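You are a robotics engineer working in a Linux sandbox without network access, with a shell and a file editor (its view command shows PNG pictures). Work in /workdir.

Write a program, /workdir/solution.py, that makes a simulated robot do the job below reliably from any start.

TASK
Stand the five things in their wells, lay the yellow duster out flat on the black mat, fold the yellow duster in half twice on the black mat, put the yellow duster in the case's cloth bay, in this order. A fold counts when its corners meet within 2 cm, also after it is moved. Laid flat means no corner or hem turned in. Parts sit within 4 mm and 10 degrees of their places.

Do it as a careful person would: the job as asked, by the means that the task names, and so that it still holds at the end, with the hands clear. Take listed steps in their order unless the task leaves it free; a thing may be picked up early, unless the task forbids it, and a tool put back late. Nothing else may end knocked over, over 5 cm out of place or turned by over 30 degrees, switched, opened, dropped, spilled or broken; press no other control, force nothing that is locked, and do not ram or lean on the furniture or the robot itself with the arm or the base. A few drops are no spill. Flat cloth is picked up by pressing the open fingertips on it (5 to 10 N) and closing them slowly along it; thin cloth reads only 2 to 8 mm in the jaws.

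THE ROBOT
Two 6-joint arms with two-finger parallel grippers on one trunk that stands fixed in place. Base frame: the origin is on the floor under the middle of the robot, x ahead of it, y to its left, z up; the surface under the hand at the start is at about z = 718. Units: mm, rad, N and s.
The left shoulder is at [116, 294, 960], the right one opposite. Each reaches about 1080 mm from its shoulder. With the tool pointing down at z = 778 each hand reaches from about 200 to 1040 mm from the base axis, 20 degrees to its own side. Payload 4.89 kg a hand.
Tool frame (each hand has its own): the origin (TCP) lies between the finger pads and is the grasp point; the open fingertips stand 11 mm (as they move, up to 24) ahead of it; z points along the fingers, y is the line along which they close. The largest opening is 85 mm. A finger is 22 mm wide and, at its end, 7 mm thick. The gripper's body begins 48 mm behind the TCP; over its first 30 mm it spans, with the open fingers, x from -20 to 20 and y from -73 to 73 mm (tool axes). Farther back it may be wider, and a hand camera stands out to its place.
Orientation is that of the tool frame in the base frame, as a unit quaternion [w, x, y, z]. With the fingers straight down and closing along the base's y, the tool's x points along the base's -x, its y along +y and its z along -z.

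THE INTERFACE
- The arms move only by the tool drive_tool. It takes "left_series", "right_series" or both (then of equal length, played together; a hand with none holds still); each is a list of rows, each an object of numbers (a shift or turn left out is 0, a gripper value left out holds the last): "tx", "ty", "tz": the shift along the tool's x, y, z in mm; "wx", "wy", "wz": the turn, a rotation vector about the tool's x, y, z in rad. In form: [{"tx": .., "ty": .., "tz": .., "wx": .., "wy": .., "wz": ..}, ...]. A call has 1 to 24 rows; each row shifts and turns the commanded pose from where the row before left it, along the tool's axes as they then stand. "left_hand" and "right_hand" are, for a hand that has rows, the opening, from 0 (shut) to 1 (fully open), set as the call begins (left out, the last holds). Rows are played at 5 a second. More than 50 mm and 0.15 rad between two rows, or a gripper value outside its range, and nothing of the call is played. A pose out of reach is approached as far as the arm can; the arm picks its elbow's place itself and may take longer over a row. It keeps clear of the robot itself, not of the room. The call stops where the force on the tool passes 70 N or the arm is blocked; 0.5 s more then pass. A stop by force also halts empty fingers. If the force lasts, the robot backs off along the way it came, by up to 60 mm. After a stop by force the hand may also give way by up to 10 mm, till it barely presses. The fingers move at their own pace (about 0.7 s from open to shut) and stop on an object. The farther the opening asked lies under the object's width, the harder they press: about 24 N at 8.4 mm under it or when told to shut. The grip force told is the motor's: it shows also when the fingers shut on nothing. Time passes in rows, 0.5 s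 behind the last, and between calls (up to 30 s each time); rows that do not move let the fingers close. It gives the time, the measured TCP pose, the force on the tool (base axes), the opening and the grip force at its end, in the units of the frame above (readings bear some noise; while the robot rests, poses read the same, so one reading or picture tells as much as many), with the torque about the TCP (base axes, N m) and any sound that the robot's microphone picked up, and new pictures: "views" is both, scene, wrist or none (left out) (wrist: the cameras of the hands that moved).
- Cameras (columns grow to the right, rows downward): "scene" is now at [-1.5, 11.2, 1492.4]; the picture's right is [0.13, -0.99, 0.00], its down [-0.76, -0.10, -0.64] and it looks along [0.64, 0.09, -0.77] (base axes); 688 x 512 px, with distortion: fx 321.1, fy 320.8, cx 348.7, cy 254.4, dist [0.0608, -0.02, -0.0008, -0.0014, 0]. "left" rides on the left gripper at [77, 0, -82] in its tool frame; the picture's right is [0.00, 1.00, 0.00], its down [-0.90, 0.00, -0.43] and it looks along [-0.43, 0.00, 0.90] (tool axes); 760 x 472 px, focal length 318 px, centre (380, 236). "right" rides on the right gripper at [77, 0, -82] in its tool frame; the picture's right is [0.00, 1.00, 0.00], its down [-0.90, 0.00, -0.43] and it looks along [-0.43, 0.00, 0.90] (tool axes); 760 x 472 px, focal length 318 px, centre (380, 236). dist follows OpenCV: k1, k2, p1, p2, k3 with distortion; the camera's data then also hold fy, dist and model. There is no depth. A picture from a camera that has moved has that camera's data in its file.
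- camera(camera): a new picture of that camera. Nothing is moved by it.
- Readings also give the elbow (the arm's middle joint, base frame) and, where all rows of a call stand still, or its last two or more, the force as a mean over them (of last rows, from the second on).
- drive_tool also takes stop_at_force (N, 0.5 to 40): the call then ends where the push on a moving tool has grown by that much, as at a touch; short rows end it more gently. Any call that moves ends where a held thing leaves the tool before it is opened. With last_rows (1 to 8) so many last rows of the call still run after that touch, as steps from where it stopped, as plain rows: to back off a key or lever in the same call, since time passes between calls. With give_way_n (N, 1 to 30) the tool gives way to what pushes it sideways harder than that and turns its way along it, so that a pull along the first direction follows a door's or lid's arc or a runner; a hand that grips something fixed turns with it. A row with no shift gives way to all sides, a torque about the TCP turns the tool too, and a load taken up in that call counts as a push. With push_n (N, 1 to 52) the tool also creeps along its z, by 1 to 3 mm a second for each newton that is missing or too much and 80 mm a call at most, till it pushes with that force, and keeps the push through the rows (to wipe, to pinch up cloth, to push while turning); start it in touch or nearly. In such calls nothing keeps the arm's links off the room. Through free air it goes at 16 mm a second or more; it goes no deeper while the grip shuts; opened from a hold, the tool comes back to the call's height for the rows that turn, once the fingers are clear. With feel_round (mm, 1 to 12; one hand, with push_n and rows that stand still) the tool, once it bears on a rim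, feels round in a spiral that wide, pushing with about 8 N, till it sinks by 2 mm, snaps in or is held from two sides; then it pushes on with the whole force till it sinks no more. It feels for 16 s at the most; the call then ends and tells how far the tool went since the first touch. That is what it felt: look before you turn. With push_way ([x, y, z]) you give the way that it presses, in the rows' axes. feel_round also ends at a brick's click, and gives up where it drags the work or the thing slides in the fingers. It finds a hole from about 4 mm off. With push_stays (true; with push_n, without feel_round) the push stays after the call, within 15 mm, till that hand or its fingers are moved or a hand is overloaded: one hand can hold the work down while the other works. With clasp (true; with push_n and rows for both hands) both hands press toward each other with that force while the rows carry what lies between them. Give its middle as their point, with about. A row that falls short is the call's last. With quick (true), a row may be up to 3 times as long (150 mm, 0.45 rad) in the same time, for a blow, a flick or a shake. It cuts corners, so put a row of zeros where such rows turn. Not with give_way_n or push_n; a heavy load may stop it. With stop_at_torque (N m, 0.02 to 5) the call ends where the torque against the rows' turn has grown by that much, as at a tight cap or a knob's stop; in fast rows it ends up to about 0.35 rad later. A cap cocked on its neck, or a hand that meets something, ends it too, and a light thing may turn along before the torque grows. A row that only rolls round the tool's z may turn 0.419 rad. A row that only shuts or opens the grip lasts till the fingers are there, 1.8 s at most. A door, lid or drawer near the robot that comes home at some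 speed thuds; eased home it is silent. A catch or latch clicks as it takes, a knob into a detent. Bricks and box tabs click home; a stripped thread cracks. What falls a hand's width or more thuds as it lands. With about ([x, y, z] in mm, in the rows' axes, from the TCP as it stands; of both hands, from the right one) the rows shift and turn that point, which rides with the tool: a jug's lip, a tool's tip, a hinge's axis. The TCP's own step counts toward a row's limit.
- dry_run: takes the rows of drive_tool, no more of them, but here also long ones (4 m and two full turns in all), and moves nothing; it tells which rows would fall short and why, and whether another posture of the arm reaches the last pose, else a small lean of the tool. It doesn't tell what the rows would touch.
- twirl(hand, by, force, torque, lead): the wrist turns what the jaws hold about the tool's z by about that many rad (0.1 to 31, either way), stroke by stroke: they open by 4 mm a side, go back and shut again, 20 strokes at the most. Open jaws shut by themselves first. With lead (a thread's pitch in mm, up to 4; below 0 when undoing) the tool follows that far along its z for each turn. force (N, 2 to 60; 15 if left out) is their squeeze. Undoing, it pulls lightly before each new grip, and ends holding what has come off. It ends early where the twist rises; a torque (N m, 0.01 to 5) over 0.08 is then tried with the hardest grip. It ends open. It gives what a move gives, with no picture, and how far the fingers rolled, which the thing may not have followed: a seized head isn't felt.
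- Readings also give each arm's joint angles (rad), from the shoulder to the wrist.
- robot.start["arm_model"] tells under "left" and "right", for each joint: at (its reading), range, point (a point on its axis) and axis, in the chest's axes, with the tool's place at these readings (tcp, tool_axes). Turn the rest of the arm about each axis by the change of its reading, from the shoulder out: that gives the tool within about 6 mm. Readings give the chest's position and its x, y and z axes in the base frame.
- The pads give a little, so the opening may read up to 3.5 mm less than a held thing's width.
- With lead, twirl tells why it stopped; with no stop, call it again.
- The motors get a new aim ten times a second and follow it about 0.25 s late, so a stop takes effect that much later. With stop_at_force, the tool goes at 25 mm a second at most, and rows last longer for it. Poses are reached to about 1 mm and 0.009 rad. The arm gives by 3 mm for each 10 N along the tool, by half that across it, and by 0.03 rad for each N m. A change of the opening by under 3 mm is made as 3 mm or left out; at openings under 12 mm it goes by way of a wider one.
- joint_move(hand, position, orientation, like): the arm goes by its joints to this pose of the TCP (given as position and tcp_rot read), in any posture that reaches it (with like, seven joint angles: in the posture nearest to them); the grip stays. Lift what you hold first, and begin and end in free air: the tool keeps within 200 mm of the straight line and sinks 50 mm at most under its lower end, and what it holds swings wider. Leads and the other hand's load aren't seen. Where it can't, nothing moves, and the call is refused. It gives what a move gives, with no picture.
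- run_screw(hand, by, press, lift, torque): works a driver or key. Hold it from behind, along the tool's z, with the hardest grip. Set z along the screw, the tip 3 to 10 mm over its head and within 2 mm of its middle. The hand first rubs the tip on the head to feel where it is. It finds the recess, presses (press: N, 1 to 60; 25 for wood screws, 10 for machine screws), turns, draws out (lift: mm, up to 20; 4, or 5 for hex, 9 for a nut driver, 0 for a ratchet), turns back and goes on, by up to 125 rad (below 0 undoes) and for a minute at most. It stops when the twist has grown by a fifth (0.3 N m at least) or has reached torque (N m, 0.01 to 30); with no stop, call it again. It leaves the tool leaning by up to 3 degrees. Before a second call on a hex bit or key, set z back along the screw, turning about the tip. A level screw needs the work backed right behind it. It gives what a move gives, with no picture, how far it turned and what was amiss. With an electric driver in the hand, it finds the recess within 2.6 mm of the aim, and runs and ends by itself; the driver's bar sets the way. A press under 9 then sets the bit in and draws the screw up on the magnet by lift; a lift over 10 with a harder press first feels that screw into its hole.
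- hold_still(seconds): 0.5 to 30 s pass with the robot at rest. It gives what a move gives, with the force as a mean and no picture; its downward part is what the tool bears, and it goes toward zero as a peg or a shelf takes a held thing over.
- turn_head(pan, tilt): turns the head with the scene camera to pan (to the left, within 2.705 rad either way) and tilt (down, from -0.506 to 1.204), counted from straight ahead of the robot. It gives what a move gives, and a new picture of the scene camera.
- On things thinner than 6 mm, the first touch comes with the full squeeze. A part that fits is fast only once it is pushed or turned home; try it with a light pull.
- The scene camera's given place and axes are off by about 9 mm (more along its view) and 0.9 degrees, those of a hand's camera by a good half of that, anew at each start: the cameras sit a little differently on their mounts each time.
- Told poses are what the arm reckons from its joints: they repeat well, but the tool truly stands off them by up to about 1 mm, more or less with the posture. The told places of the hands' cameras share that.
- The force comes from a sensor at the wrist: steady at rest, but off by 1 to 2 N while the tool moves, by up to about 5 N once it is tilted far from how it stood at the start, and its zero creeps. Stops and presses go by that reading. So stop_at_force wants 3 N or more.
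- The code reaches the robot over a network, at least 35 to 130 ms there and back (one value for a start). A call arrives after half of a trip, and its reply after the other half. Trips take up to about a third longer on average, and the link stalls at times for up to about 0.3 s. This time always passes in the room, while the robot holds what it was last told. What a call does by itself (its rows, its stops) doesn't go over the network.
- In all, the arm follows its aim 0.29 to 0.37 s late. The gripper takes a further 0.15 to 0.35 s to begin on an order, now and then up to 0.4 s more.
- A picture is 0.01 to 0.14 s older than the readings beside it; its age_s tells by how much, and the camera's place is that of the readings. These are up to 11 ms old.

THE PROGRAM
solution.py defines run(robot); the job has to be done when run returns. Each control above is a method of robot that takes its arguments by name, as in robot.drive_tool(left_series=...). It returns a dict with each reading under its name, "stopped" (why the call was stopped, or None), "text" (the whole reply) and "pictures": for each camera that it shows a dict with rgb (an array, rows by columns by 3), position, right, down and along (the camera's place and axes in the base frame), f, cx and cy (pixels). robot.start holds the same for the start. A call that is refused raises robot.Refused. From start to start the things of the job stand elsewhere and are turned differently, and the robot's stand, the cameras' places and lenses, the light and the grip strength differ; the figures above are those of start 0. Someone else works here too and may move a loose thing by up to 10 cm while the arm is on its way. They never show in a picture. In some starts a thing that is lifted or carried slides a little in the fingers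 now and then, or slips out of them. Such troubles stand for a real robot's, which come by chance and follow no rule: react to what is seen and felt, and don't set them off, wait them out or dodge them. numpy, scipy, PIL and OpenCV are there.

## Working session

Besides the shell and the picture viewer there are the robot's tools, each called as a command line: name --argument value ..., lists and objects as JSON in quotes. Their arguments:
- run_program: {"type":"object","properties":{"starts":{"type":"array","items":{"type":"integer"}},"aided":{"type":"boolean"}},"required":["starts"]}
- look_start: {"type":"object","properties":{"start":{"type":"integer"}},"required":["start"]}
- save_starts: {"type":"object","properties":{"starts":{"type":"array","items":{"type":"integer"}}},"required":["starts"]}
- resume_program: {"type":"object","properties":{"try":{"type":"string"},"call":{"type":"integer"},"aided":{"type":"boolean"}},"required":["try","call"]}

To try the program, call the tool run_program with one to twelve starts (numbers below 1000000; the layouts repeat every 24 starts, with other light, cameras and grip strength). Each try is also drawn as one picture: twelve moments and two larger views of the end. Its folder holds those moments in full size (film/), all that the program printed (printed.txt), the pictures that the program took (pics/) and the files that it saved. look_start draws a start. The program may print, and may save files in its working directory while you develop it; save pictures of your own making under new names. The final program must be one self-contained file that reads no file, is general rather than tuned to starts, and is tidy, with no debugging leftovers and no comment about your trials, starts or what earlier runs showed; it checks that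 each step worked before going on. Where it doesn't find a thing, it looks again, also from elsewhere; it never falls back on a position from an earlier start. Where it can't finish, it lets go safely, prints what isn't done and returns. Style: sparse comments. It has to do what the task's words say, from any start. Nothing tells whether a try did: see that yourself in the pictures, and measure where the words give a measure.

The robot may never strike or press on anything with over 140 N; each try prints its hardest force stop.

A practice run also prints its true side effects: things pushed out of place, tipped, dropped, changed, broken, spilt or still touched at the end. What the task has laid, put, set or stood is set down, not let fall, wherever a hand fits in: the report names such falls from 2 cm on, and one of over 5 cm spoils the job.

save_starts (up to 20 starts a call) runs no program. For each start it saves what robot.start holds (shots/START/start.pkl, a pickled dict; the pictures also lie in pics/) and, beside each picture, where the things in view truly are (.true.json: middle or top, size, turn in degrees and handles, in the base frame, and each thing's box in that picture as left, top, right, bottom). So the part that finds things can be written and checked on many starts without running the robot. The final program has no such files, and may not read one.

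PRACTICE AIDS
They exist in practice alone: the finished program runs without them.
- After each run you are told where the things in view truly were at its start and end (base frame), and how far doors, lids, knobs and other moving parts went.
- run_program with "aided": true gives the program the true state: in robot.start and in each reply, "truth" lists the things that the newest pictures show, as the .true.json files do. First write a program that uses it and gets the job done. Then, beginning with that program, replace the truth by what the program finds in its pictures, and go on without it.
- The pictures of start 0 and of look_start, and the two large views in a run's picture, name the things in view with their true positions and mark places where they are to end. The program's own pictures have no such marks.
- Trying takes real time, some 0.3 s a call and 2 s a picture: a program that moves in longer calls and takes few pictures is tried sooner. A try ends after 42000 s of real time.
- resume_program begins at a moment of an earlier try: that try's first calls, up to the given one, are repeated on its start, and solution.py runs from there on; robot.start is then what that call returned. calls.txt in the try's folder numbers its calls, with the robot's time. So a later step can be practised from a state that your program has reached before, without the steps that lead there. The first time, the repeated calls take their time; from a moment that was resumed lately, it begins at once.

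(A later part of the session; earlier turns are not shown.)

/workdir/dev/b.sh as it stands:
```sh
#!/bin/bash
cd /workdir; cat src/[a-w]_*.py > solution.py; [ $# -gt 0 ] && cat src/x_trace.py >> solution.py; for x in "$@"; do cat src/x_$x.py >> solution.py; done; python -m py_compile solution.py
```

```bash
cd /workdir && dev/b.sh && awk 'length>120' solution.py; grep -c "pickle\|/workdir" solution.py; wc -l solution.py src/*.py; cat src/h_fold.py
```

```text
0
  2042 solution.py
   192 src/a_base.py
   115 src/b_view.py
   262 src/c_space.py
   316 src/d_things.py
   176 src/e_cloth.py
   163 src/f_job.py
   396 src/g_pack.py
   392 src/h_fold.py
    30 src/i_run.py
    10 src/x_all.py
    18 src/x_c1.py
     7 src/x_c2.py
    10 src/x_c3.py
    47 src/x_common.py
    23 src/x_dry.py
    14 src/x_e.py
     7 src/x_e2.py
    30 src/x_exp1.py
    28 src/x_exp2.py
    14 src/x_exp3.py
    21 src/x_exp4.py
    24 src/x_exp5.py
    25 src/x_exp6.py
    16 src/x_exp7.py
    17 src/x_exp8.py
    19 src/x_f2.py
    20 src/x_g.py
     4 src/x_go.py
    66 src/x_h.py
     3 src/x_k.py
     9 src/x_m.py
    20 src/x_p1.py
    33 src/x_p2.py
    33 src/x_p3.py
    28 src/x_p4.py
    14 src/x_p5.py
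     9 src/x_p6.py
     5 src/x_pack.py
    10 src/x_r.py
    24 src/x_rel.py
     2 src/x_s.py
    73 src/x_trace.py
    18 src/x_y.py
    13 src/x_z.py
  4798 total


# ---------------------------------------------------------------- handling the duster

PINCH_LEVEL = 26.0
# To lay hanging cloth down, the hands go along rows of: way still to go, height, lean where the reach calls for it.
# Drawn in over the table's edge, its tips can't be tucked under; elsewhere they have to meet the mat at a slant.
OVER_EDGE = [(415, 370, 0.9), (395, 280, 0.75), (315, 160, 0.45), (195, 85, 0.15), (0, 48, 0)]
AT_A_SLANT = [(415, 370, 0.9), (390, 335, 0.8), (250, 280, 0.6), (110, 115, 0.3), (50, 70, 0.1), (-25, 48, 0)]
# Ways to draw the duster out and what each is worth: bearing, and 1 if the held hem leads or -1 if it is turned over.
DRAWS = {(90, 1): 1.0, (180, 1): 1.0, (-90, 1): 0.85, (90, -1): 0.7, (180, -1): 0.7, (-90, -1): 0.6}
# Way beyond a corner and height of the shut fingertips as they pat it down.
PAT = [(-45, 60), (-45, 13), (-45, 13), (-18, 11), (-8, 3), (-8, 2), (-8, 2), (-8, 2), (-8, 60)]
# Several layers are clamped where an end or a corner hangs over one of the table's edges.
EDGES = [Frame([TABLE[1], MAT[1], 0], 0.0), Frame([MAT[0], TABLE[2], 0], -np.pi / 2)]
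# Rows of x from that edge, height, lean and opening for the fingertip that goes under them.
CLAMP = [(40, 30, 0.45, 76), (37, -25, 0.6, 76), (7, -45, 0.85, 76), (7, 4, 0.85, 76), (7, 4, 0.85, 50),
         (7, 4, 0.85, 25), (7, 4, 0.85, 0)]
# The rising finger would turn a drooping corner under, so corners are stroked outward first.
STROKE_AND_CLAMP = CLAMP[:3] + [(19, -15, 0.85, 76), (22, 8, 0.8, 76), (22, -40, 0.8, 76)] + CLAMP[2:]
# The halved duster's end is turned over onto its far end. If the corners are curled, the hand also tilts toward them,
# by a row's fifth number, so that the inner one lands on its face and not on its tip.
FAR_END = -221
TURN_OVER = [(12, 70, 0.5, 0), (12, 130, 0.25, 0), (-48, 128, 0, 0), (FAR_END + 110, 95, -0.3, 0),
             (FAR_END + 51, 55, -0.3, 0), (FAR_END + 29, 26, -0.3, 0)]
TILT_OVER = TURN_OVER[:4] + [(FAR_END + 51, 55, -0.3, 0, 0.3), (FAR_END + 29, 19, -0.3, 0, 0.3)]
# The folded duster is hoisted, and then towed into the bay along its diagonal.
HOIST = [(12, 70, 0.6, 0), (-10, 160, 0.5, 0), (-70, 270, 0.4, 0)]
DIAGONAL = -np.pi / 4
TOW = [(-135, 255, 0.6, 0), (-120, 212, 0.6, 0), (-42, 165, 0.6, 0), (12, 118, 0.6, 0), (48, 68, 0.5, 0),
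       (77, 27, 0.45, 28)]

# facing is the angle from the open side to the end or corner that is clamped, aside the clamp's way from its middle.
Course = collections.namedtuple("Course", "facing overhang aside clamp rows in_case")


class Folder(Packer):
    """track is where the duster was last clamped; gathered points to the hem that the last pinch has shortened;
    open_side is the bearing of the side where the hems of the first fold meet; curled tells of creased corners."""
    track, gathered, open_side, curled, steps_done = EDGES[0], np.zeros(3), 0.0, False, 0

    def send(self, goals, grip=None):
        """Takes the hands to their poses, or to rest if they have none, in the order that works."""
        goals = {hand: goals.get(hand) or self.rest(hand) for hand in HANDS}
        for hands in ([self.hand, self.idle], [self.idle, self.hand], [self.hand, self.idle]):
            with contextlib.suppress(Trouble):
                if not any(self.travel(hand, *goals[hand], grip=grip) for hand in hands):
                    return
            for hand in hands:
                with contextlib.suppress(Trouble):
                    self.park(hand)
        raise Trouble("there is no free way for the hands")

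    def floor(self, point):
        """Height over the table of what lies under a point of the bench frame."""
        return -self.clearance(self.bench.to_room([at_height(point, 0)]))[0]

    def make_room(self):
        try:
            self.park(self.idle)
        except Trouble:
            self.send({})

    def see_cloth(self, target):
        self.make_room()
        views = [view for yaw in (2.0, 0, -2.0)
                 for view in self.look_from(self.hand, target, 470 if on_mat(target) else 380, np.pi / 2 + yaw, 0.05)]
        return Spread(views, self.bench, self.white, 3 + np.clip(self.floor(target), 0, BAY_FLOOR))

    def find_cloth(self, first=MAT):
        for target in (first, self.bench.to_local(self.case.origin), MAT, MAT + [0, 200, 0], np.array([0, -170, 0])):
            with contextlib.suppress(Trouble):
                spread = self.see_cloth(target)
                return spread if length(spread.middle - target) < 160 else self.see_cloth(spread.middle)
        raise Trouble("the duster is not to be seen")

    def hand_paths(self, hand, side, splays, rows):
        """Poses and joints with which a hand can follow one end of a line, with its camera outward or inward."""
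        chain = self.chain[hand]
        for roll in (side > 0, side < 0):
            path = []
            for x, y, height, angle, span, lean in rows:
                splay = np.interp(height, (45, 100), splays)
                p = self.bench.to_room([x, y, height] + heading(angle) * (span / 2 + 18 * splay) * side)
                rot = turn(UP * (self.bench.yaw + angle)) @ turn([lean, 0, 0]) @ turn([0, splay * side, 0])
                rot = rot @ facing(np.pi * roll)
                q = chain.solve(p, rot, margin=0.05)
                if q is None or q[2] < 0.25 or p[0] < 175 or path and np.abs(q - path[-1][2]).max() > 1:
                    break
                path.append((p, rot, q))
            else:
                yield path

    def paths(self, stations):
        """Ways for the hands to carry a line through stations: its middle (x, y), height, bearing, span and lean.

        A line with no span takes one hand. Two hands lean apart as far as their wrists need.
        """
        rows, obstacles = [stations[0]], self.obstacles()
        for first, last in zip(stations, stations[1:]):
            count = int(length(np.subtract(last, first) * [1, 1, 1, 150, 1, 150]) / 30) + 1
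            rows += list(np.linspace(first, last, count + 1)[1:])
        rows.append(rows[-1] + [0, 0, 60, 0, 0, 0])
        teams = [(HANDS, splays) for splays in ((0, 0), (0.1, 0.1), (0.1, 0.2), (0.1, 0.3), (0.1, 0.42), (0.2, 0.42))]
        for team, splays in teams if rows[0][4] else [([self.hand], (0, 0)), ([self.idle], (0, 0))]:
            for sides in ((-1, 1), (1, -1)):
                for paths in itertools.product(*(self.hand_paths(*end, splays, rows) for end in zip(team, sides))):
                    moments = ([self.balls(hand, *state, hand_balls(50)) for hand, state in zip(team, states)]
                               for states in zip(*paths))
                    if all(obstacles.gap(np.vstack(arms)) > 0 and own_gap(*arms) > 0 for arms in moments):
                        yield {hand: [state[:2] for state in path[:-1]] for hand, path in zip(team, paths)}

    def edge_path(self, track, course):
        """The least splay, and the poses, with which the hand clamps the cloth on a track and follows the course."""
        def reach(frame, x, height, lean, opening, tilt=0):
            for more, share in itertools.product((0, 0.15, 0.3, 0.45) if height > 160 else [0],
                                                 (1, 0.5, 0) if tilt else [0]):
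                axes = frame.axes @ turn([0, lean + more, 0])
                rot = axes @ turn([splay - share * tilt * np.sign(course.aside), 0, 0]) @ facing(np.pi / 2 + roll)
                p = frame.to_room([x, course.aside, height]) - rot[:, 2] * tip_reach(opening) - axes[:, 0] * opening / 2
                q = chain.solve(p, rot)
                if q is not None and q[2] > 0.3:
                    arm = self.balls(self.hand, p, rot, q, hand_balls(opening))
                    if obstacles.gap(arm) > -1 and own_gap(arm, idle) > -3:
                        return p, rot, q
            return None

        chain, obstacles, rest = self.chain[self.hand], self.obstacles(), self.rest(self.idle)
        idle = self.balls(self.idle, *rest, self.chain[self.idle].solve(*rest), hand_balls(85))
        rows = [(self.bench.beyond(track), *row) for row in course.clamp + course.rows]
        rows += [(self.case.beyond(Frame([0, 0, 0], DIAGONAL)), *row) for row in course.in_case]
        for splay, roll in itertools.product((0, 0.2, -0.2, 0.4, -0.4, 0.6, -0.6), (0, np.pi)):
            path = list(itertools.takewhile(bool, itertools.starmap(reach, rows)))
            if len(path) == len(rows) and np.abs(np.diff([q for _, _, q in path], axis=0)).max() < 2.9:
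                return abs(splay), [state[:2] for state in path]
        return np.inf, None

    def press(self, paths, opening):
        """Presses the open fingertips on the cloth where the paths begin."""
        poses = {hand: path[0] for hand, path in paths.items()}
        self.send({hand: (p + UP * 70, rot) for hand, (p, rot) in poses.items()}, opening)
        self.follow({hand: [(p + UP * rise, rot) for rise in (12, 5, 0, 0, 0, 0)] for hand, (p, rot) in poses.items()},
                    step=20)
        self.jaws(dict.fromkeys(poses, opening), rows=3, push_n=6)

    def let_go(self, hands, opening=44):
        self.jaws(dict.fromkeys(hands, opening), rows=4)
        self.follow({hand: [compose(self.pose(hand), (UP * -60, np.eye(3)))] for hand in hands}, step=25)

    def carry(self, paths, step):
        """Takes what the hands hold to the end of the paths, cutting tight corners, or else back to where it was."""
        places = np.array([[p for p, _ in path] for path in paths.values()])
        ahead = list(range(1, places.shape[1]))
        for _ in range(2):
            for cut in (0, 40, 80, 0):
                if not self.follow({hand: [path[i] for i in ahead] for hand, path in paths.items()}, step=step):
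                    return
                gaps = length(places - [[self.pose(hand)[0]] for hand in paths]).max(axis=0)
                here, *ahead = ahead[gaps[ahead].argmin():]
                ahead = [i for i in ahead if gaps[i] > cut or i == ahead[-1]]
            ahead = list(range(here - 1, 0, -1))

    def shift(self, paths, opening, thickest, step):
        """Pinches the cloth and carries it along the paths. Returns the hands whose pinch was empty or too thick."""
        self.press(paths, opening)
        self.jaws(dict.fromkeys(paths, 0), rows=5, push_n=6)
        poor = [hand for hand in paths if not 0.6 < self.width(hand) < thickest]
        if not poor:
            self.carry(paths, step)
        self.let_go(list(paths))
        return poor

    def axis(self, spread, course):
        """The line through the folded duster's middle, from its far end to the one that is to be clamped."""
        corners = spread.square()[0]
        middles = (corners + np.roll(corners, 1, axis=0)) / 2
        return max(((ends[i - 2], ends[i]) for ends in (middles, corners) for i in range(4)),
                   key=lambda line: unit(line[1] - line[0]) @ heading(self.open_side + course.facing))

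    def slide_out(self, spread, size, track, course):
        """Presses on the folded duster and slides it till it hangs over the table's edge.

        track is a frame on that edge, in the bench frame. Returns the one on which the duster then truly lies.
        """
        for _ in range(4):
            far, near = self.axis(spread, course)
            angle = bearing(near - far)
            middle, goal = far + heading(angle) * size / 2, track.to_room([course.overhang - size / 2, 0, 0])
            askew = wrap(angle - track.yaw)
            if np.all(np.abs((goal - middle) @ track.axes + UP * askew) < [4, 10, 0.06]):
                return Frame(far - heading(angle) * track.to_local(far)[0], angle)
            pivot = MAT if abs(askew) > 0.4 else middle
            legs = [(middle, askew), (pivot, askew), (pivot, 0), (goal + unit(goal - pivot) * 1.5, 0)]
            paths = next((paths for yaw in (track.yaw + np.pi / 2, track.yaw) for paths in self.paths(
                [(*p[:2], PINCH_LEVEL - 2, yaw + turned, 0, 0) for p, turned in legs])), None)
            if not paths:
                break
            self.press(paths, 60)
            self.follow({hand: [(at_height(p, self.pose(hand)[0][2]), rot) for p, rot in path]
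                         for hand, path in paths.items()}, step=16, swing=0.11, push_n=6)
            self.open_side += sum(rotvec(self.pose(hand)[1] @ path[0][1].T)[2] for hand, path in paths.items())
            self.let_go(list(paths), 60)
            spread = self.find_cloth(goal)
        raise Trouble("the duster won't slide to the table's edge")

    def choose_track(self, spread, course, failed):
        """The handiest place on the table's edges from which the hand can follow the course."""
        efforts = {}
        for edge, y in itertools.product(EDGES, np.arange(-105, 106, 21)):
            track = edge.beyond(Frame([0, y, 0], 0.0))
            splay = sum(self.edge_path(track.beyond(Frame([0, 15 * k, 0], 0.05 * k)), course)[0] for k in (-1, 0, 1))
            swing = abs(wrap(edge.yaw - self.open_side - course.facing)) * spread.share ** 2
            efforts[track] = (abs(track.to_local(spread.middle)[1]) + 130 * splay ** 2 + 500 * swing
                              + sum(200 for other in failed if length(other.origin - track.origin) < 50))
        return min(efforts.items(), key=lambda item: item[1])

    def clamp(self, spread, *courses):
        """Clamps all layers for the handiest of the courses. Returns the hand's path along it."""
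        def stopped(i):
            return self.follow({self.hand: [path[i]] * 2}, step=12, grip={self.hand: course.clamp[i][3]})

        size, failed = length(np.subtract(*self.axis(spread, courses[0]))), []
        for _ in range(4):
            track, effort, course = min(((*self.choose_track(spread, course, failed), course) for course in courses),
                                        key=lambda choice: choice[1])
            if effort == np.inf:
                break
            with contextlib.suppress(Trouble):
                self.track = self.slide_out(spread, size, track, course)
                if path := self.edge_path(self.track, course)[1]:
                    self.send({self.hand: path[0]}, course.clamp[0][3])
                    done = next(filter(stopped, range(1, len(course.clamp))), len(course.clamp)) - 1
                    if course.clamp[done][3] == 0 and 0.6 < self.width(self.hand) < 8:
                        return path[done:]
                    for i in range(done, -1, -1):
                        stopped(i)
            failed.append(track)
            courses = [course._replace(overhang=course.overhang - 4) for course in courses]
            spread = self.find_cloth()
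        raise Trouble("the duster could not be taken at the table's edge")

    def far_end_shift(self):
        """How far the end that lies on the mat has been drawn beyond its planned place."""
        planned = self.bench.beyond(self.track).beyond(Frame([FAR_END, 0, 0], 0.0))
        xs = np.arange(-50, 90)
        self.jaws({self.hand: 0})
        depth = cloth_depth(self.look(self.hand), planned.grid(xs, np.arange(-100, 100), 3), self.white, 0.15)[40:-40]
        hem = xs[np.nonzero((depth[:, :-1] < 0) & (depth[:, 1:] > 0))[1]] + 0.5
        return planned.axes[:, 0] * (np.median(hem) if len(hem) > 40 else 0)

    def sweeps(self, spread, first, last, degrees, flip):
        """Paths that lift the duster by two holds on a hem, or by one, and draw it out over the mat."""
        a, b = (spread.ring[hold.index] + np.cross(UP, hold.along) * 8 for hold in (first, last))
        span, toward = length(b - a), np.radians(degrees)
        angle = bearing(b - a if span else first.along)
        end = angle + wrap(toward + flip * np.pi / 2 - angle)
        aside = (SIDE / 2 - MARGIN - span / 2) * (int(last.before_corner) - int(first.after_corner)) / 2 * (span > 0)
        drop = np.hypot(SIDE - 15, SIDE - MARGIN - span)
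        level = PINCH_LEVEL + max(min(self.floor(a), self.floor(b)), 0)
        course = OVER_EDGE if degrees > 0 else AT_A_SLANT
        for leaning, short in ((0, 0), (flip, 0), (flip, -25), (0, 25), (0, 60)):
            beyond = (drop - 300) * 0.65 * (degrees > 0) - short
            places = [MAT + heading(end) * aside + heading(toward) * (130 + beyond - way) for way, _, _ in course]
            stations = [(*(a + b)[:2] / 2, height, angle, span, 0) for height in (level, level + 70)]
            stations += [(*(spread.middle + MAT)[:2] / 2, drop + 40, angle, span, 0.3 * leaning),
                         (*places[0][:2], drop + 60, end, span, course[0][2] * leaning)]
            stations += [(*p[:2], z, end, span, lean * leaning) for p, (_, z, lean) in zip(places, course)][1:]
            yield from self.paths(stations)

    def shake_out(self, spread, shunned, draws):
        """Lifts and draws out the duster in the most promising way.

        Places where a pinch was poor are added to shunned; a draw that leaves it only nearly flat loses in worth.
        """
        def promise(choice):
            gaps = [length(spread.ring[hold.index] - place) for hold in choice[1:] for place in shunned]
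            return choice[0] * (0.1 if min(gaps, default=99) < 25 else 1)

        tried, best = [], (0, None, None)
        for choice in sorted(spread.choices(), key=promise, reverse=True):
            _, first, last = choice
            if promise(choice) > best[0] and all(abs(first.index - i) + abs(last.index - k) > 20 for i, k in tried):
                tried.append((first.index, last.index))
                for draw, worth in sorted(draws.items(), key=lambda item: -item[1]):
                    swing = wrap(np.radians(draw[0] + 90 * draw[1]) - bearing(first.along))
                    worth *= promise(choice) * (1 - abs(swing) / 15)
                    paths = worth > best[0] and next(self.sweeps(spread, first, last, *draw), None)
                    best = (worth, draw, paths) if paths else best
        _, draw, paths = best
        if not paths:
            raise Trouble("the duster is out of reach")
        thickest = 2.65 if len(shunned) < 2 and spread.share < 0.7 else 30
        before, places = list(shunned), {hand: self.bench.to_local(paths[hand][0][0]) * [1, 1, 0] for hand in paths}
        shunned += places.values()
        poor = self.shift(paths, 50, thickest, 45)
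        shunned[:] = poor and before + [places[hand] for hand in poor]
        self.gathered = heading(np.radians(draw[0]))
        if spread.share > 0.85:
            draws[draw] *= 0.75
            draws.update({key: worth / max(draws.values()) for key, worth in draws.items()})

    def pat(self, corner, outward):
        """Pushes a corner that stands up outward and down."""
        paths = next(self.paths([(*(corner + outward * way + UP * (tip_reach(0) + height)),
                                  bearing(outward) + np.pi / 2, 0, 0) for way, height in PAT]), None)
        if paths:
            with contextlib.suppress(Trouble):
                self.send({hand: path[0] for hand, path in paths.items()}, 0)
                self.carry(paths, 8)

    def fold(self, spread):
        """Lifts the flat duster by its middle line and lays it down doubled."""
        corners = spread.square()[0]
        self.curled = np.sum(spread.raised_at(corners) > 4.4) > 1
        middles = (corners + np.roll(corners, 1, axis=0)) / 2 + 2 * self.gathered
        lines = sorted([middles[::2], middles[1::2]], key=lambda line: abs(line[1] - line[0])[1])
        for over_edge, toward, way, aside, (a, b) in itertools.product(
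                (True, False), (np.pi / 2, np.pi), (90, 55, 20), (0, 35, -35), lines):
            track = Frame(MAT + turn(UP * toward) @ [way, aside, 0], toward)
            edge = -inside(track.grid(-np.arange(900), [0]), TABLE).sum()
            course = [(edge - 50, 205), (edge - 45, 120), (edge + 40, 95)] if over_edge else [
                (edge + 30, 205), (edge + 35, 170), (edge + 150, 130)]
            course += [(-60, 62), (0, 42)]
            angle, span = bearing(b - a), length(b - a) - 40
            for swing in sorted((wrap(toward + side * np.pi / 2 - angle) for side in (-1, 1)), key=abs):
                stations = [(*(a + b)[:2] / 2, height, angle, span, 0) for height in (PINCH_LEVEL, course[0][1])]
                stations += [(*track.to_room([x, 0, height]), angle + swing, span, 0) for x, height in course]
                for paths in self.paths(stations):
                    self.open_side = toward + np.pi
                    return self.shift(paths, 44, 6, 22)
        raise Trouble("the duster is out of reach")

    def fold_again(self, spread):
        """Takes the halved duster by one end, near its loose corners, and turns that over onto the other."""
        rows = TILT_OVER if self.curled else TURN_OVER
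        path = self.clamp(spread, *(Course(side * np.pi / 2, 30, -13 * side, CLAMP, rows, []) for side in (-1, 1)))
        self.carry({self.hand: path[:4]}, 20)
        # A deeper hold draws the far end along and also lengthens the held end, so its shift counts twice.
        # The hold also puckers the end, which draws its corners in.
        shift = 2 * self.far_end_shift() + 5 * heading(self.bench.yaw + self.open_side)
        self.carry({self.hand: [(p + shift, rot) for p, rot in path[3:]]}, 20)
        self.let_go([self.hand])

    def stow(self, spread):
        """Lifts the folded duster by its four corners, so that they stay together, and draws it into the bay."""
        course = Course(wrap(self.open_side - self.track.yaw) / 2, 45, 0, STROKE_AND_CLAMP, HOIST, TOW)
        self.carry({self.hand: self.clamp(spread, course)}, 18)
        self.let_go([self.hand], TOW[-1][3])

    def settle(self, spread):
        """Pats down the duster's corners in the bay. Tells whether it then lies there folded, with them together."""
        corners, stray = spread.square()
        within = inside(self.case.to_local(self.bench.to_room(spread.ring)), BAY).all()
        if not (within and spread.rough_area() < 2400 and stray < 18 and 0.215 < spread.share < 0.285):
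            return False
        corner = Frame(at_height(corners[np.argmax(corners @ heading(DIAGONAL))], BAY_FLOOR + 3), DIAGONAL)
        self.pat(corner.to_room([-2, 0, 3]), heading(DIAGONAL))
        self.make_room()
        views = [view for yaw in (-0.8, 0, 0.8)
                 for view in self.look_from(self.hand, corner.to_room([-20, 0, 0]), 170, DIAGONAL + np.pi + yaw, 0.42)]
        return corner_gap(views, self.bench.beyond(corner), self.white) < 20

    def fold_and_stow(self):
        """Goes on from what each look shows, and begins anew from the flat duster where a step has gone wrong."""
        self.steps_done = 1
        made, troubles, shunned, draws, target = -1, 0, [], dict(DRAWS), MAT
        for looks_left in range(120, 0, -1):
            spread = self.find_cloth(target)
            if curls := spread.curls():
                for corner in curls:
                    self.pat(corner, unit(corner - spread.middle))
                spread = self.find_cloth()
            folds, target = spread.folds(), MAT
            if made == 2 and self.settle(spread):
                return
            if made == 2 and looks_left < 20 or troubles > 7:
                break
            made = folds if folds is not None and folds <= made + 1 and on_mat(spread.ring).all() else -1
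            self.steps_done = 2 + made
            try:
                if made < 0:
                    self.shake_out(spread, shunned, draws)
                elif made < 2:
                    draws = dict(DRAWS)
                    (self.fold_again if made else self.fold)(spread)
                else:
                    self.stow(spread)
                    target = self.bench.to_local(self.case.to_room([30, 0, 0]))
            except Trouble as trouble:
                print(f"Looking again: {trouble}.")
                troubles += 1
        raise Trouble("the duster won't lie as it should")
```

```bash
cd /workdir && cat dev/exp.py; cat dev/which; cat src/x_h.py src/x_z.py; cat dev/b.sh; cat src/e_cloth.py
```

```text
trace_cloth(w);cg=corner_gap
def gap(*a):
    g=cg(*a);R.say('gap',round(g,1));return g
G['corner_gap']=gap
def stop(*a): raise KeyError
w.shake_out=stop
try: w.fold_and_stow()
except KeyError: print('would shake')
finally: print(w.curled,''.join(l.split(None,2)[2] for l in open('trace.txt') if 'carry [' not in l).replace(', ',','))
def corners(w):
    r=w.robot.camera(camera='left');w.im=r['pictures']['left']['rgb'];return w.bench.to_local(w.robot.T['yellow duster']['own_corners'])
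def press(w,h,spot,rot,o,push):
    p=w.bench.to_room(at_height(spot,tip_reach(o)+3))
    w.travel(h,p+UP*40,rot,grip=o);w.follow({h:[(p+UP*12,rot),(p+UP*5,rot),(p+UP*2,rot)]},step=20);w.jaws({h:o},rows=4,push_n=push)
def up(w,h): w.move(h,w.pose(h)[0]+UP*50,step=15)
IM=[]
def shot(w,tag):
    im=w.im[170:400,240:520,::-1].copy();cv2.putText(im,tag,(3,13),0,.45,(255,255,255));IM.append(im)
def sheet(cols):
    while len(IM)%cols: IM.append(IM[0]*0)
    cv2.imwrite('/workdir/dev/m1.png',np.vstack([np.hstack(IM[i:i+cols]) for i in range(0,len(IM),cols)]))
import os
def job():
    q=open('/workdir/dev/which').read().strip().split('\n');open('/workdir/dev/which','w').write('\n'.join(q[1:]));print(q[0]);run,rest=q[0].split(None,1);return run,eval(rest)
IM=pickle.load(open('/workdir/dev/shots.pkl','rb')) if os.path.exists('/workdir/dev/shots.pkl') else []
def shot(w,tag,box=(195,345,280,480)):
    im=cv2.resize(w.im[box[0]:box[1],box[2]:box[3],::-1],(200,150),interpolation=cv2.INTER_AREA);cv2.putText(im,tag,(3,13),0,.45,(255,255,255));IM.append(im)
def sheet(cols):
    pickle.dump(IM,open('/workdir/dev/shots.pkl','wb'))
    while len(IM)%cols: IM.append(IM[0]*0)
    cv2.imwrite('/workdir/dev/m1.png',np.vstack([np.hstack(IM[i:i+cols]) for i in range(0,len(IM),cols)]))
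def result(w,mid):
    w.park('right');w.look_from('left',mid,230,np.pi/2+.6,0.2);C=corners(w);shot(w,'M%.0f'%mis(C)[1],(56,416,140,620));print('END',r0(C),mis(C))
def slide(w,frm,a0,to,a1,o=60):
    h='left';press(w,h,frm,facing(w.bench.yaw+a0),o,6);z=w.pose(h)[0][2]
    w.move(h,at_height(w.bench.to_room(to),z),facing(w.bench.yaw+a1),step=12,swing=.1,push_n=6);up(w,h)
def tip_pose(w,x,y,z,lean,splay,side,roll,o=0):
    rot=turn(UP*(w.bench.yaw+np.pi/2))@turn([lean,0,0])@turn([0,splay*side,0])@facing(np.pi*roll)
    n=w.bench.axes@[-np.cos(lean),0,np.sin(lean)]
    return w.bench.to_room([x,y,z])-rot[:,2]*tip_reach(o)+n*o/2,rot
def flip_paths(w,y,rows,inset=24):
    ob=w.obstacles();best=(-99,None)
    def opts(h,side):
        for splay,roll in itertools.product((0.35,0.5,0.65),(0,1)):
            P=[tip_pose(w,x,y+side*(79-inset),z,l,splay,side,roll,o) for x,z,l,o in rows];Q=[w.chain[h].solve(*p,margin=.05) for p in P]
            if all(q is not None and q[2]>.25 for q in Q) and np.abs(np.diff(Q,axis=0)).max()<1.5:
                B=[w.balls(h,*p,q,hand_balls(r[3])) for p,q,r in zip(P,Q,rows)]
                yield P,B,(splay,roll)
    for a,b in itertools.product(opts('left',-1),opts('right',1)):
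        g=min(gap_between(*x) for x in zip(a[1],b[1]))
        if min(g,50)-10*(a[2][0]+b[2][0])>best[0]: best=(min(g,50)-10*(a[2][0]+b[2][0]),dict(left=a[0],right=b[0]),a[2],b[2],round(g))
    return best
def iron(w,spot,ang,steps=(25,42,56,68),push=4,h='left'):
    P=next(w.paths([(*spot[:2],27,ang+np.pi/2,0,0)]*2));h=list(P)[0]
    w.press(P,0)
    for o in steps: w.jaws({h:o},rows=3,push_n=push)
    up(w,h)
def close(w,i,tag):
    C=corners(w);v=w.look_from('left',at_height(C[i],0),170,bearing(C[i]-C.mean(0))+np.pi/2,0.5) or w.look_from('left',at_height(C[i],0),170,bearing(C[i]-C.mean(0))-np.pi/2,0.3)
    C=corners(w);shot(w,tag+' z%.0f'%C[i,2],(120,330,240,520));print(tag,r0(C[i]),end='; ')
def stroke(w,c,u,pin,z=3.5,push=0):
    for hs,ya,yb in itertools.product((HANDS,HANDS[::-1]),(0,1,2,3),(1,-1)):
        a=(w.bench.to_room(at_height(pin,24)),facing(ya*np.pi/2));ub=w.bench.axes@u
        rot=turn(np.cross(UP,ub)*.2)@facing(bearing(ub)+yb*np.pi/2);B=[(w.bench.to_room(at_height(c+u*d,hh))-rot[:,2]*24,rot) for d,hh in((-40,50),(-40,z+1.4),(8,z+1.4),(30,z+1.4),(30,50))]
        qa=w.chain[hs[1]].solve(*a);qb=[w.chain[hs[0]].solve(*b) for b in B]
        if qa is not None and all(q is not None for q in qb) and gap_between(w.balls(hs[1],*a,qa,hand_balls(60)),w.balls(hs[0],*B[1],qb[1],hand_balls(0)))>40: break
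    else: print('no reach');return
    w.send({hs[1]:(a[0]+UP*50,a[1]),hs[0]:B[0]},60);w.jaws({hs[0]:0})
    w.follow({hs[1]:[(a[0]+UP*6,a[1]),a,a]},step=15);w.jaws({hs[1]:60},rows=3,push_n=8,push_stays=True)
    w.follow({hs[0]:B[1:3]},step=10)
    if push: w.jaws({hs[0]:0},rows=10,push_n=push)
    print('under',r0(corners(w)),w.force(hs[0]));w.follow({hs[0]:B[3:]},step=10);up(w,hs[1]);w.send({})
def pat(w,c,u,push=5,rows=((-22,12),(3,10),(8,4))):
    c=at_height(c,0);P=next(w.paths([(*(c+u*d)[:2],z+24.2,bearing(u)+np.pi/2,0,0) for d,z in((rows[0][0],60),*rows)]));h=list(P)[0]
    w.send({h:P[h][0]},0);w.follow({h:[q for q in P[h] for _ in(0,1)]},step=8);print('over',r0(corners(w)),end=' ');w.jaws({h:0},rows=4,push_n=push);print('under',r0(corners(w)));up(w,h);w.send({})
def boot2(robot,run):
    f='/workdir/runs/%s/log2.pkl'%run
    if not os.path.exists(f):
        st=pickle.load(open('/workdir/shots/%s/start.pkl'%run.split('start')[1],'rb'))
        robot.start.setdefault('arm_model',st['arm_model']);robot.start['pictures']=st['pictures']
        w=Folder(robot);w.survey()
        pickle.dump(dict(mount=w.mount,bench=(w.bench.origin,w.bench.yaw),white=w.white,hand=w.hand,start={k:v for k,v in st.items() if k!='pictures'}),open(f,'wb'))
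        R,w2=boot(robot,run);w2.reading=w.reading;print(w.bench.origin,np.degrees(w.bench.yaw));w=w2
    else: R,w=boot(robot,run)
    w.things={k:w.seat(k) for k in SIZES};return R,w
def run(robot):
    run,args=job();R,w=boot2(robot,run)
    exec(open('/workdir/dev/exp.py').read(),{**globals(),'R':R,'w':w,'args':args,'G':globals()})
#!/bin/bash
cd /workdir; cat src/[a-w]_*.py > solution.py; [ $# -gt 0 ] && cat src/x_trace.py >> solution.py; for x in "$@"; do cat src/x_$x.py >> solution.py; done; python -m py_compile solution.py


# ---------------------------------------------------------------- the duster's outline

SIDE = 315.0
# A pinch leaves a crease, which would curl a corner if it were any nearer to it.
MARGIN = 30


def fit_line(points):
    """Middle, direction from first to last, and largest miss of a line through points."""
    middle = points.mean(axis=0)
    along = np.linalg.svd(points - middle, full_matrices=False)[2][0]
    along = along * np.sign(along @ (points[-1] - points[0]))
    return middle, along, length(np.cross(points - middle, along)).max()


def crossing(a, u, b, v):
    return a + u * np.cross(b - a, v)[2] / max(np.cross(u, v)[2], 0.05)


def cloth_depth(view, points, white, least):
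    """How far points of a millimetre grid lie inside the duster's shape in a picture; NaN where it shows nothing."""
    colours = view.sample(view.smooth, points) * (white.mean() / white)
    blobs, _ = ndimage.label(ndimage.binary_opening(yellowness(colours) > least, np.ones((3, 3))))
    core = (np.bincount(blobs.ravel()) > 6000)[blobs] & (blobs > 0)
    strength = colours[..., :2].min(axis=-1) - colours[..., 2]
    mask = core & (strength > ndimage.maximum_filter(strength, 9) / 2)
    mask = ndimage.binary_fill_holes(mask | ndimage.binary_erosion(core, iterations=3))
    depth = np.where(mask, ndimage.distance_transform_edt(mask) - 0.5, 0.5 - ndimage.distance_transform_edt(~mask))
    return np.where(ndimage.binary_erosion(view.sample(view.clear, points) > 0.5, iterations=7), depth, np.nan)


def corner_tips(view, frame, white):
    """Where a picture shows the outermost tip, and the top layer's, of a corner that points along the frame's x."""
    points = frame.grid(np.arange(-110, 30, 0.5), np.arange(-70, 70, 0.5))
    colours = view.sample(view.smooth, points) * (white.mean() / white)
    cloth = yellowness(colours) > 0.15
    relief = 200 * ndimage.gaussian_gradient_magnitude(np.log(colours[..., 1] + 10), 1.0)
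    for mask, least in ((cloth, 3), (cloth & (relief < 1.5 + 2.5 * np.median(relief[:, :60])), 6)):
        blobs, _ = ndimage.label(ndimage.binary_opening(mask, iterations=least))
        inner = blobs[:, :60]
        part = frame.to_local(points[blobs == np.bincount(inner[inner > 0], minlength=1).argmax()])
        yield part[part[:, 0].argmax()]


def corner_gap(views, frame, white):
    """The distance between those two tips, each taken where its lines of sight meet."""
    if not views:
        raise Trouble("the duster's corners are not to be seen")
    tips = []
    for seen in zip(*(corner_tips(view, frame, white) for view in views)):
        across = [np.cross(np.eye(3), unit(tip - frame.to_local(view.place))) for view, tip in zip(views, seen)]
        tips.append(np.linalg.lstsq(np.vstack(across), np.hstack(list(map(np.dot, across, seen))), rcond=0.1)[0])
    return length(tips[0] - tips[1])


Hold = collections.namedtuple("Hold", "index along clean after_corner before_corner")


class Spread:
    """The duster as it lies: its outline in the bench frame, anticlockwise with a point each millimetre.

    Pictures from several sides agree on the outline only where it lies low; raised tells how far they differ.
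    relief is a map of how fast the shading changes, which it does at every fold.
    """

    def __init__(self, views, bench, white, level=3.0):
        self.low = np.array([-200, TABLE[2] + 6])
        points = bench.grid(np.arange(self.low[0], TABLE[1] - 6), np.arange(self.low[1], 330), level)
        least = np.where(inside(bench.to_local(points), BOARD, 10), 0.28, 0.15)
        for view in views:
            settle_on_mat(view, bench)
        depths = np.reshape([cloth_depth(view, points, white, least) for view in views], (-1, *least.shape))
        mask = np.nansum(depths.clip(-30, 10), axis=0) > 0
        if mask.sum() < 6000:
            raise Trouble("the duster is not to be seen")
        shades = [ndimage.gaussian_gradient_magnitude(np.log(view.sample(view.smooth[..., 1], points) + 10), 2.0)
                  for view in views]
        self.relief = 100 * np.sum(shades, axis=0, where=depths > 8) / np.sum(depths > 8, axis=0).clip(1)
        contour = max(cv2.findContours(np.uint8(mask), cv2.RETR_EXTERNAL, cv2.CHAIN_APPROX_NONE)[0], key=len)
        ring = ndimage.gaussian_filter1d(contour[::-1, 0].astype(float), 1.0, axis=0, mode="wrap")
        way = np.cumsum(length(ring - np.roll(ring, 1, axis=0)))
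        ring = np.column_stack([np.interp(np.arange(way[-1]), way, c, period=way[-1]) for c in ring.T])
        on_ring = depths[:, ring[:, 1].round().astype(int), ring[:, 0].round().astype(int)]
        seen = (np.isfinite(on_ring).sum(axis=0) > 1) & inside(ring + self.low, TABLE, -9)
        self.raised = np.where(seen, np.fmax.reduce(on_ring) - np.fmin.reduce(on_ring), 10)
        self.ring = np.pad(ring + self.low, ((0, 0), (0, 1)))
        filled = np.argwhere(cv2.fillPoly(np.zeros(mask.shape, np.uint8), [contour], 1))
        self.share = len(filled) / SIDE ** 2
        self.middle = np.append(filled.mean(axis=0)[::-1] + self.low, 0)

    def stretch(self, first, count, way=1):
        return self.ring[(first + way * np.arange(count)) % len(self.ring)]

    def corners(self):
        """Outline points that stand out, each with how much it looks like one of the cloth's own corners."""
        ahead, behind = (np.roll(self.ring, k, axis=0) - self.ring for k in (-12, 12))
        bend = np.arctan2(np.cross(-behind, ahead)[:, 2], np.sum(-behind * ahead, axis=1))
        found = {}
        for i in np.flatnonzero((bend > 0.6) & (bend == ndimage.maximum_filter1d(bend, 25, mode="wrap"))):
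            (a, u, miss_a), (b, v, miss_b) = (fit_line(self.stretch(i + 5 * way, 22, way)) for way in (1, -1))
            tip = crossing(a, u, b, v)
            found[i] = (ramp(abs(u @ v), 0.5, 0.22) * ramp(length(self.ring - tip).min(), 5, 2.5)
                        * ramp(max(miss_a, miss_b), 2.0, 0.9) * ramp(np.roll(self.raised, 20 - i)[:41].mean(), 7, 3))
        return found

    def features(self, i):
        middle, along, miss = fit_line(self.stretch(i - 12, 25))
        patch = Frame(middle, bearing(along)).grid(np.arange(-14, 15, 2), np.arange(10, 41, 2))[..., :2] - self.low
        return along, miss, np.roll(self.raised, 10 - i)[:21].mean(), ndimage.map_coordinates(
            self.relief, patch.T[::-1], order=0).mean()

    def holds(self):
        """Places to pinch the outline; clean tells how much each looks like a single layer at a hem."""
        size, corners = len(self.ring), self.corners()
        own = np.array(list(corners.values())) > 0.5
        for i in range(0, size, 4):
            offsets = wrap(np.array(list(corners)) - i, size)
            if np.all(np.abs(offsets) >= MARGIN):
                along, miss, raised, relief = self.features(i)
                clean = ramp(miss, 3.5, 1.2) * ramp(raised, 6, 1.5) * ramp(relief, 2.2, 0.45)
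                yield Hold(i, along, clean, *(np.any(np.abs(offsets[own] - side * MARGIN) < 4) for side in (-1, 1)))

    def choices(self):
        """Pairs of holds on one hem, and single holds paired with themselves, each with its promise."""
        for first, last in itertools.product(list(self.holds()), repeat=2):
            count = (last.index - first.index) % len(self.ring)
            worth = 50 * first.after_corner + 50 * last.before_corner
            if count == 0:
                yield (30 + worth / 2) * first.clean + length(self.ring[first.index] - self.middle) / 20, first, last
            elif 96 <= count <= SIDE - 2 * MARGIN + 8 and first.clean * last.clean > 0.1:
                points = self.stretch(first.index, count)
                chord = unit(points[-1] - points[0])
                bow = length(np.cross(points - points[0], chord)).max() / count
                raised = np.mean(np.roll(self.raised, -first.index)[:count] > 4)
                straight = ramp(min(chord @ first.along, chord @ last.along), 0.85, 0.97) * ramp(bow, 0.12, 0.03)
                yield (count + worth) * first.clean * last.clean * straight * (1 - raised / 2), first, last

    def square(self):
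        """Corners of the four straight sides that fit the outline best, and how far the outline strays from them."""
        box = np.pad(cv2.boxPoints(cv2.minAreaRect(np.float32(self.ring[:, :2]))), ((0, 0), (0, 1))).astype(float)
        ends = np.sort([length(self.ring - corner).argmin() for corner in box])
        counts = (np.roll(ends, -1) - ends) % len(self.ring)
        if counts.min() < 60:
            return box, np.inf
        lines = [fit_line(self.stretch(i + 8, count - 16)) for i, count in zip(ends, counts)]
        corners = np.array([crossing(*lines[k][:2], lines[k - 1][0], -lines[k - 1][1]) for k in range(4)])
        return corners, max([miss for _, _, miss in lines] + [length(self.ring - corner).min() for corner in corners])

    def raised_at(self, corners):
        return np.array([self.raised[gap < gap.min() + 12].mean() for gap in length(self.ring - corners[:, None])])

    def curls(self):
        """Where those corners of the open duster belong that stand up."""
        corners, stray = self.square()
        if stray > 24 or self.share < 0.93:
            return []
        raised, short = self.raised_at(corners), length(self.ring - corners[:, None]).min(axis=1)
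        return list(corners[(raised > 4.2) & (raised + short / 2 > 7)])

    def rough_area(self):
        """How much of the top shows wrinkles, or the edges of a flap that lies turned back."""
        return np.sum(self.relief > 1.3)

    def folds(self):
        """How many times the duster is neatly halved: 0 if it lies flat, None if it is in disorder."""
        corners, stray = self.square()
        sides = np.sort(length(corners - np.roll(corners, 1, axis=0)))
        if stray < 9 and self.share > 0.965:
            return 0
        if stray < 11 and np.abs(sides - [160, 160, 318, 318]).max() < 10:
            return 1
        if stray < 13 and np.abs(sides - 161).max() < 10 and self.rough_area() < 4000:
            return 2
        return None
```

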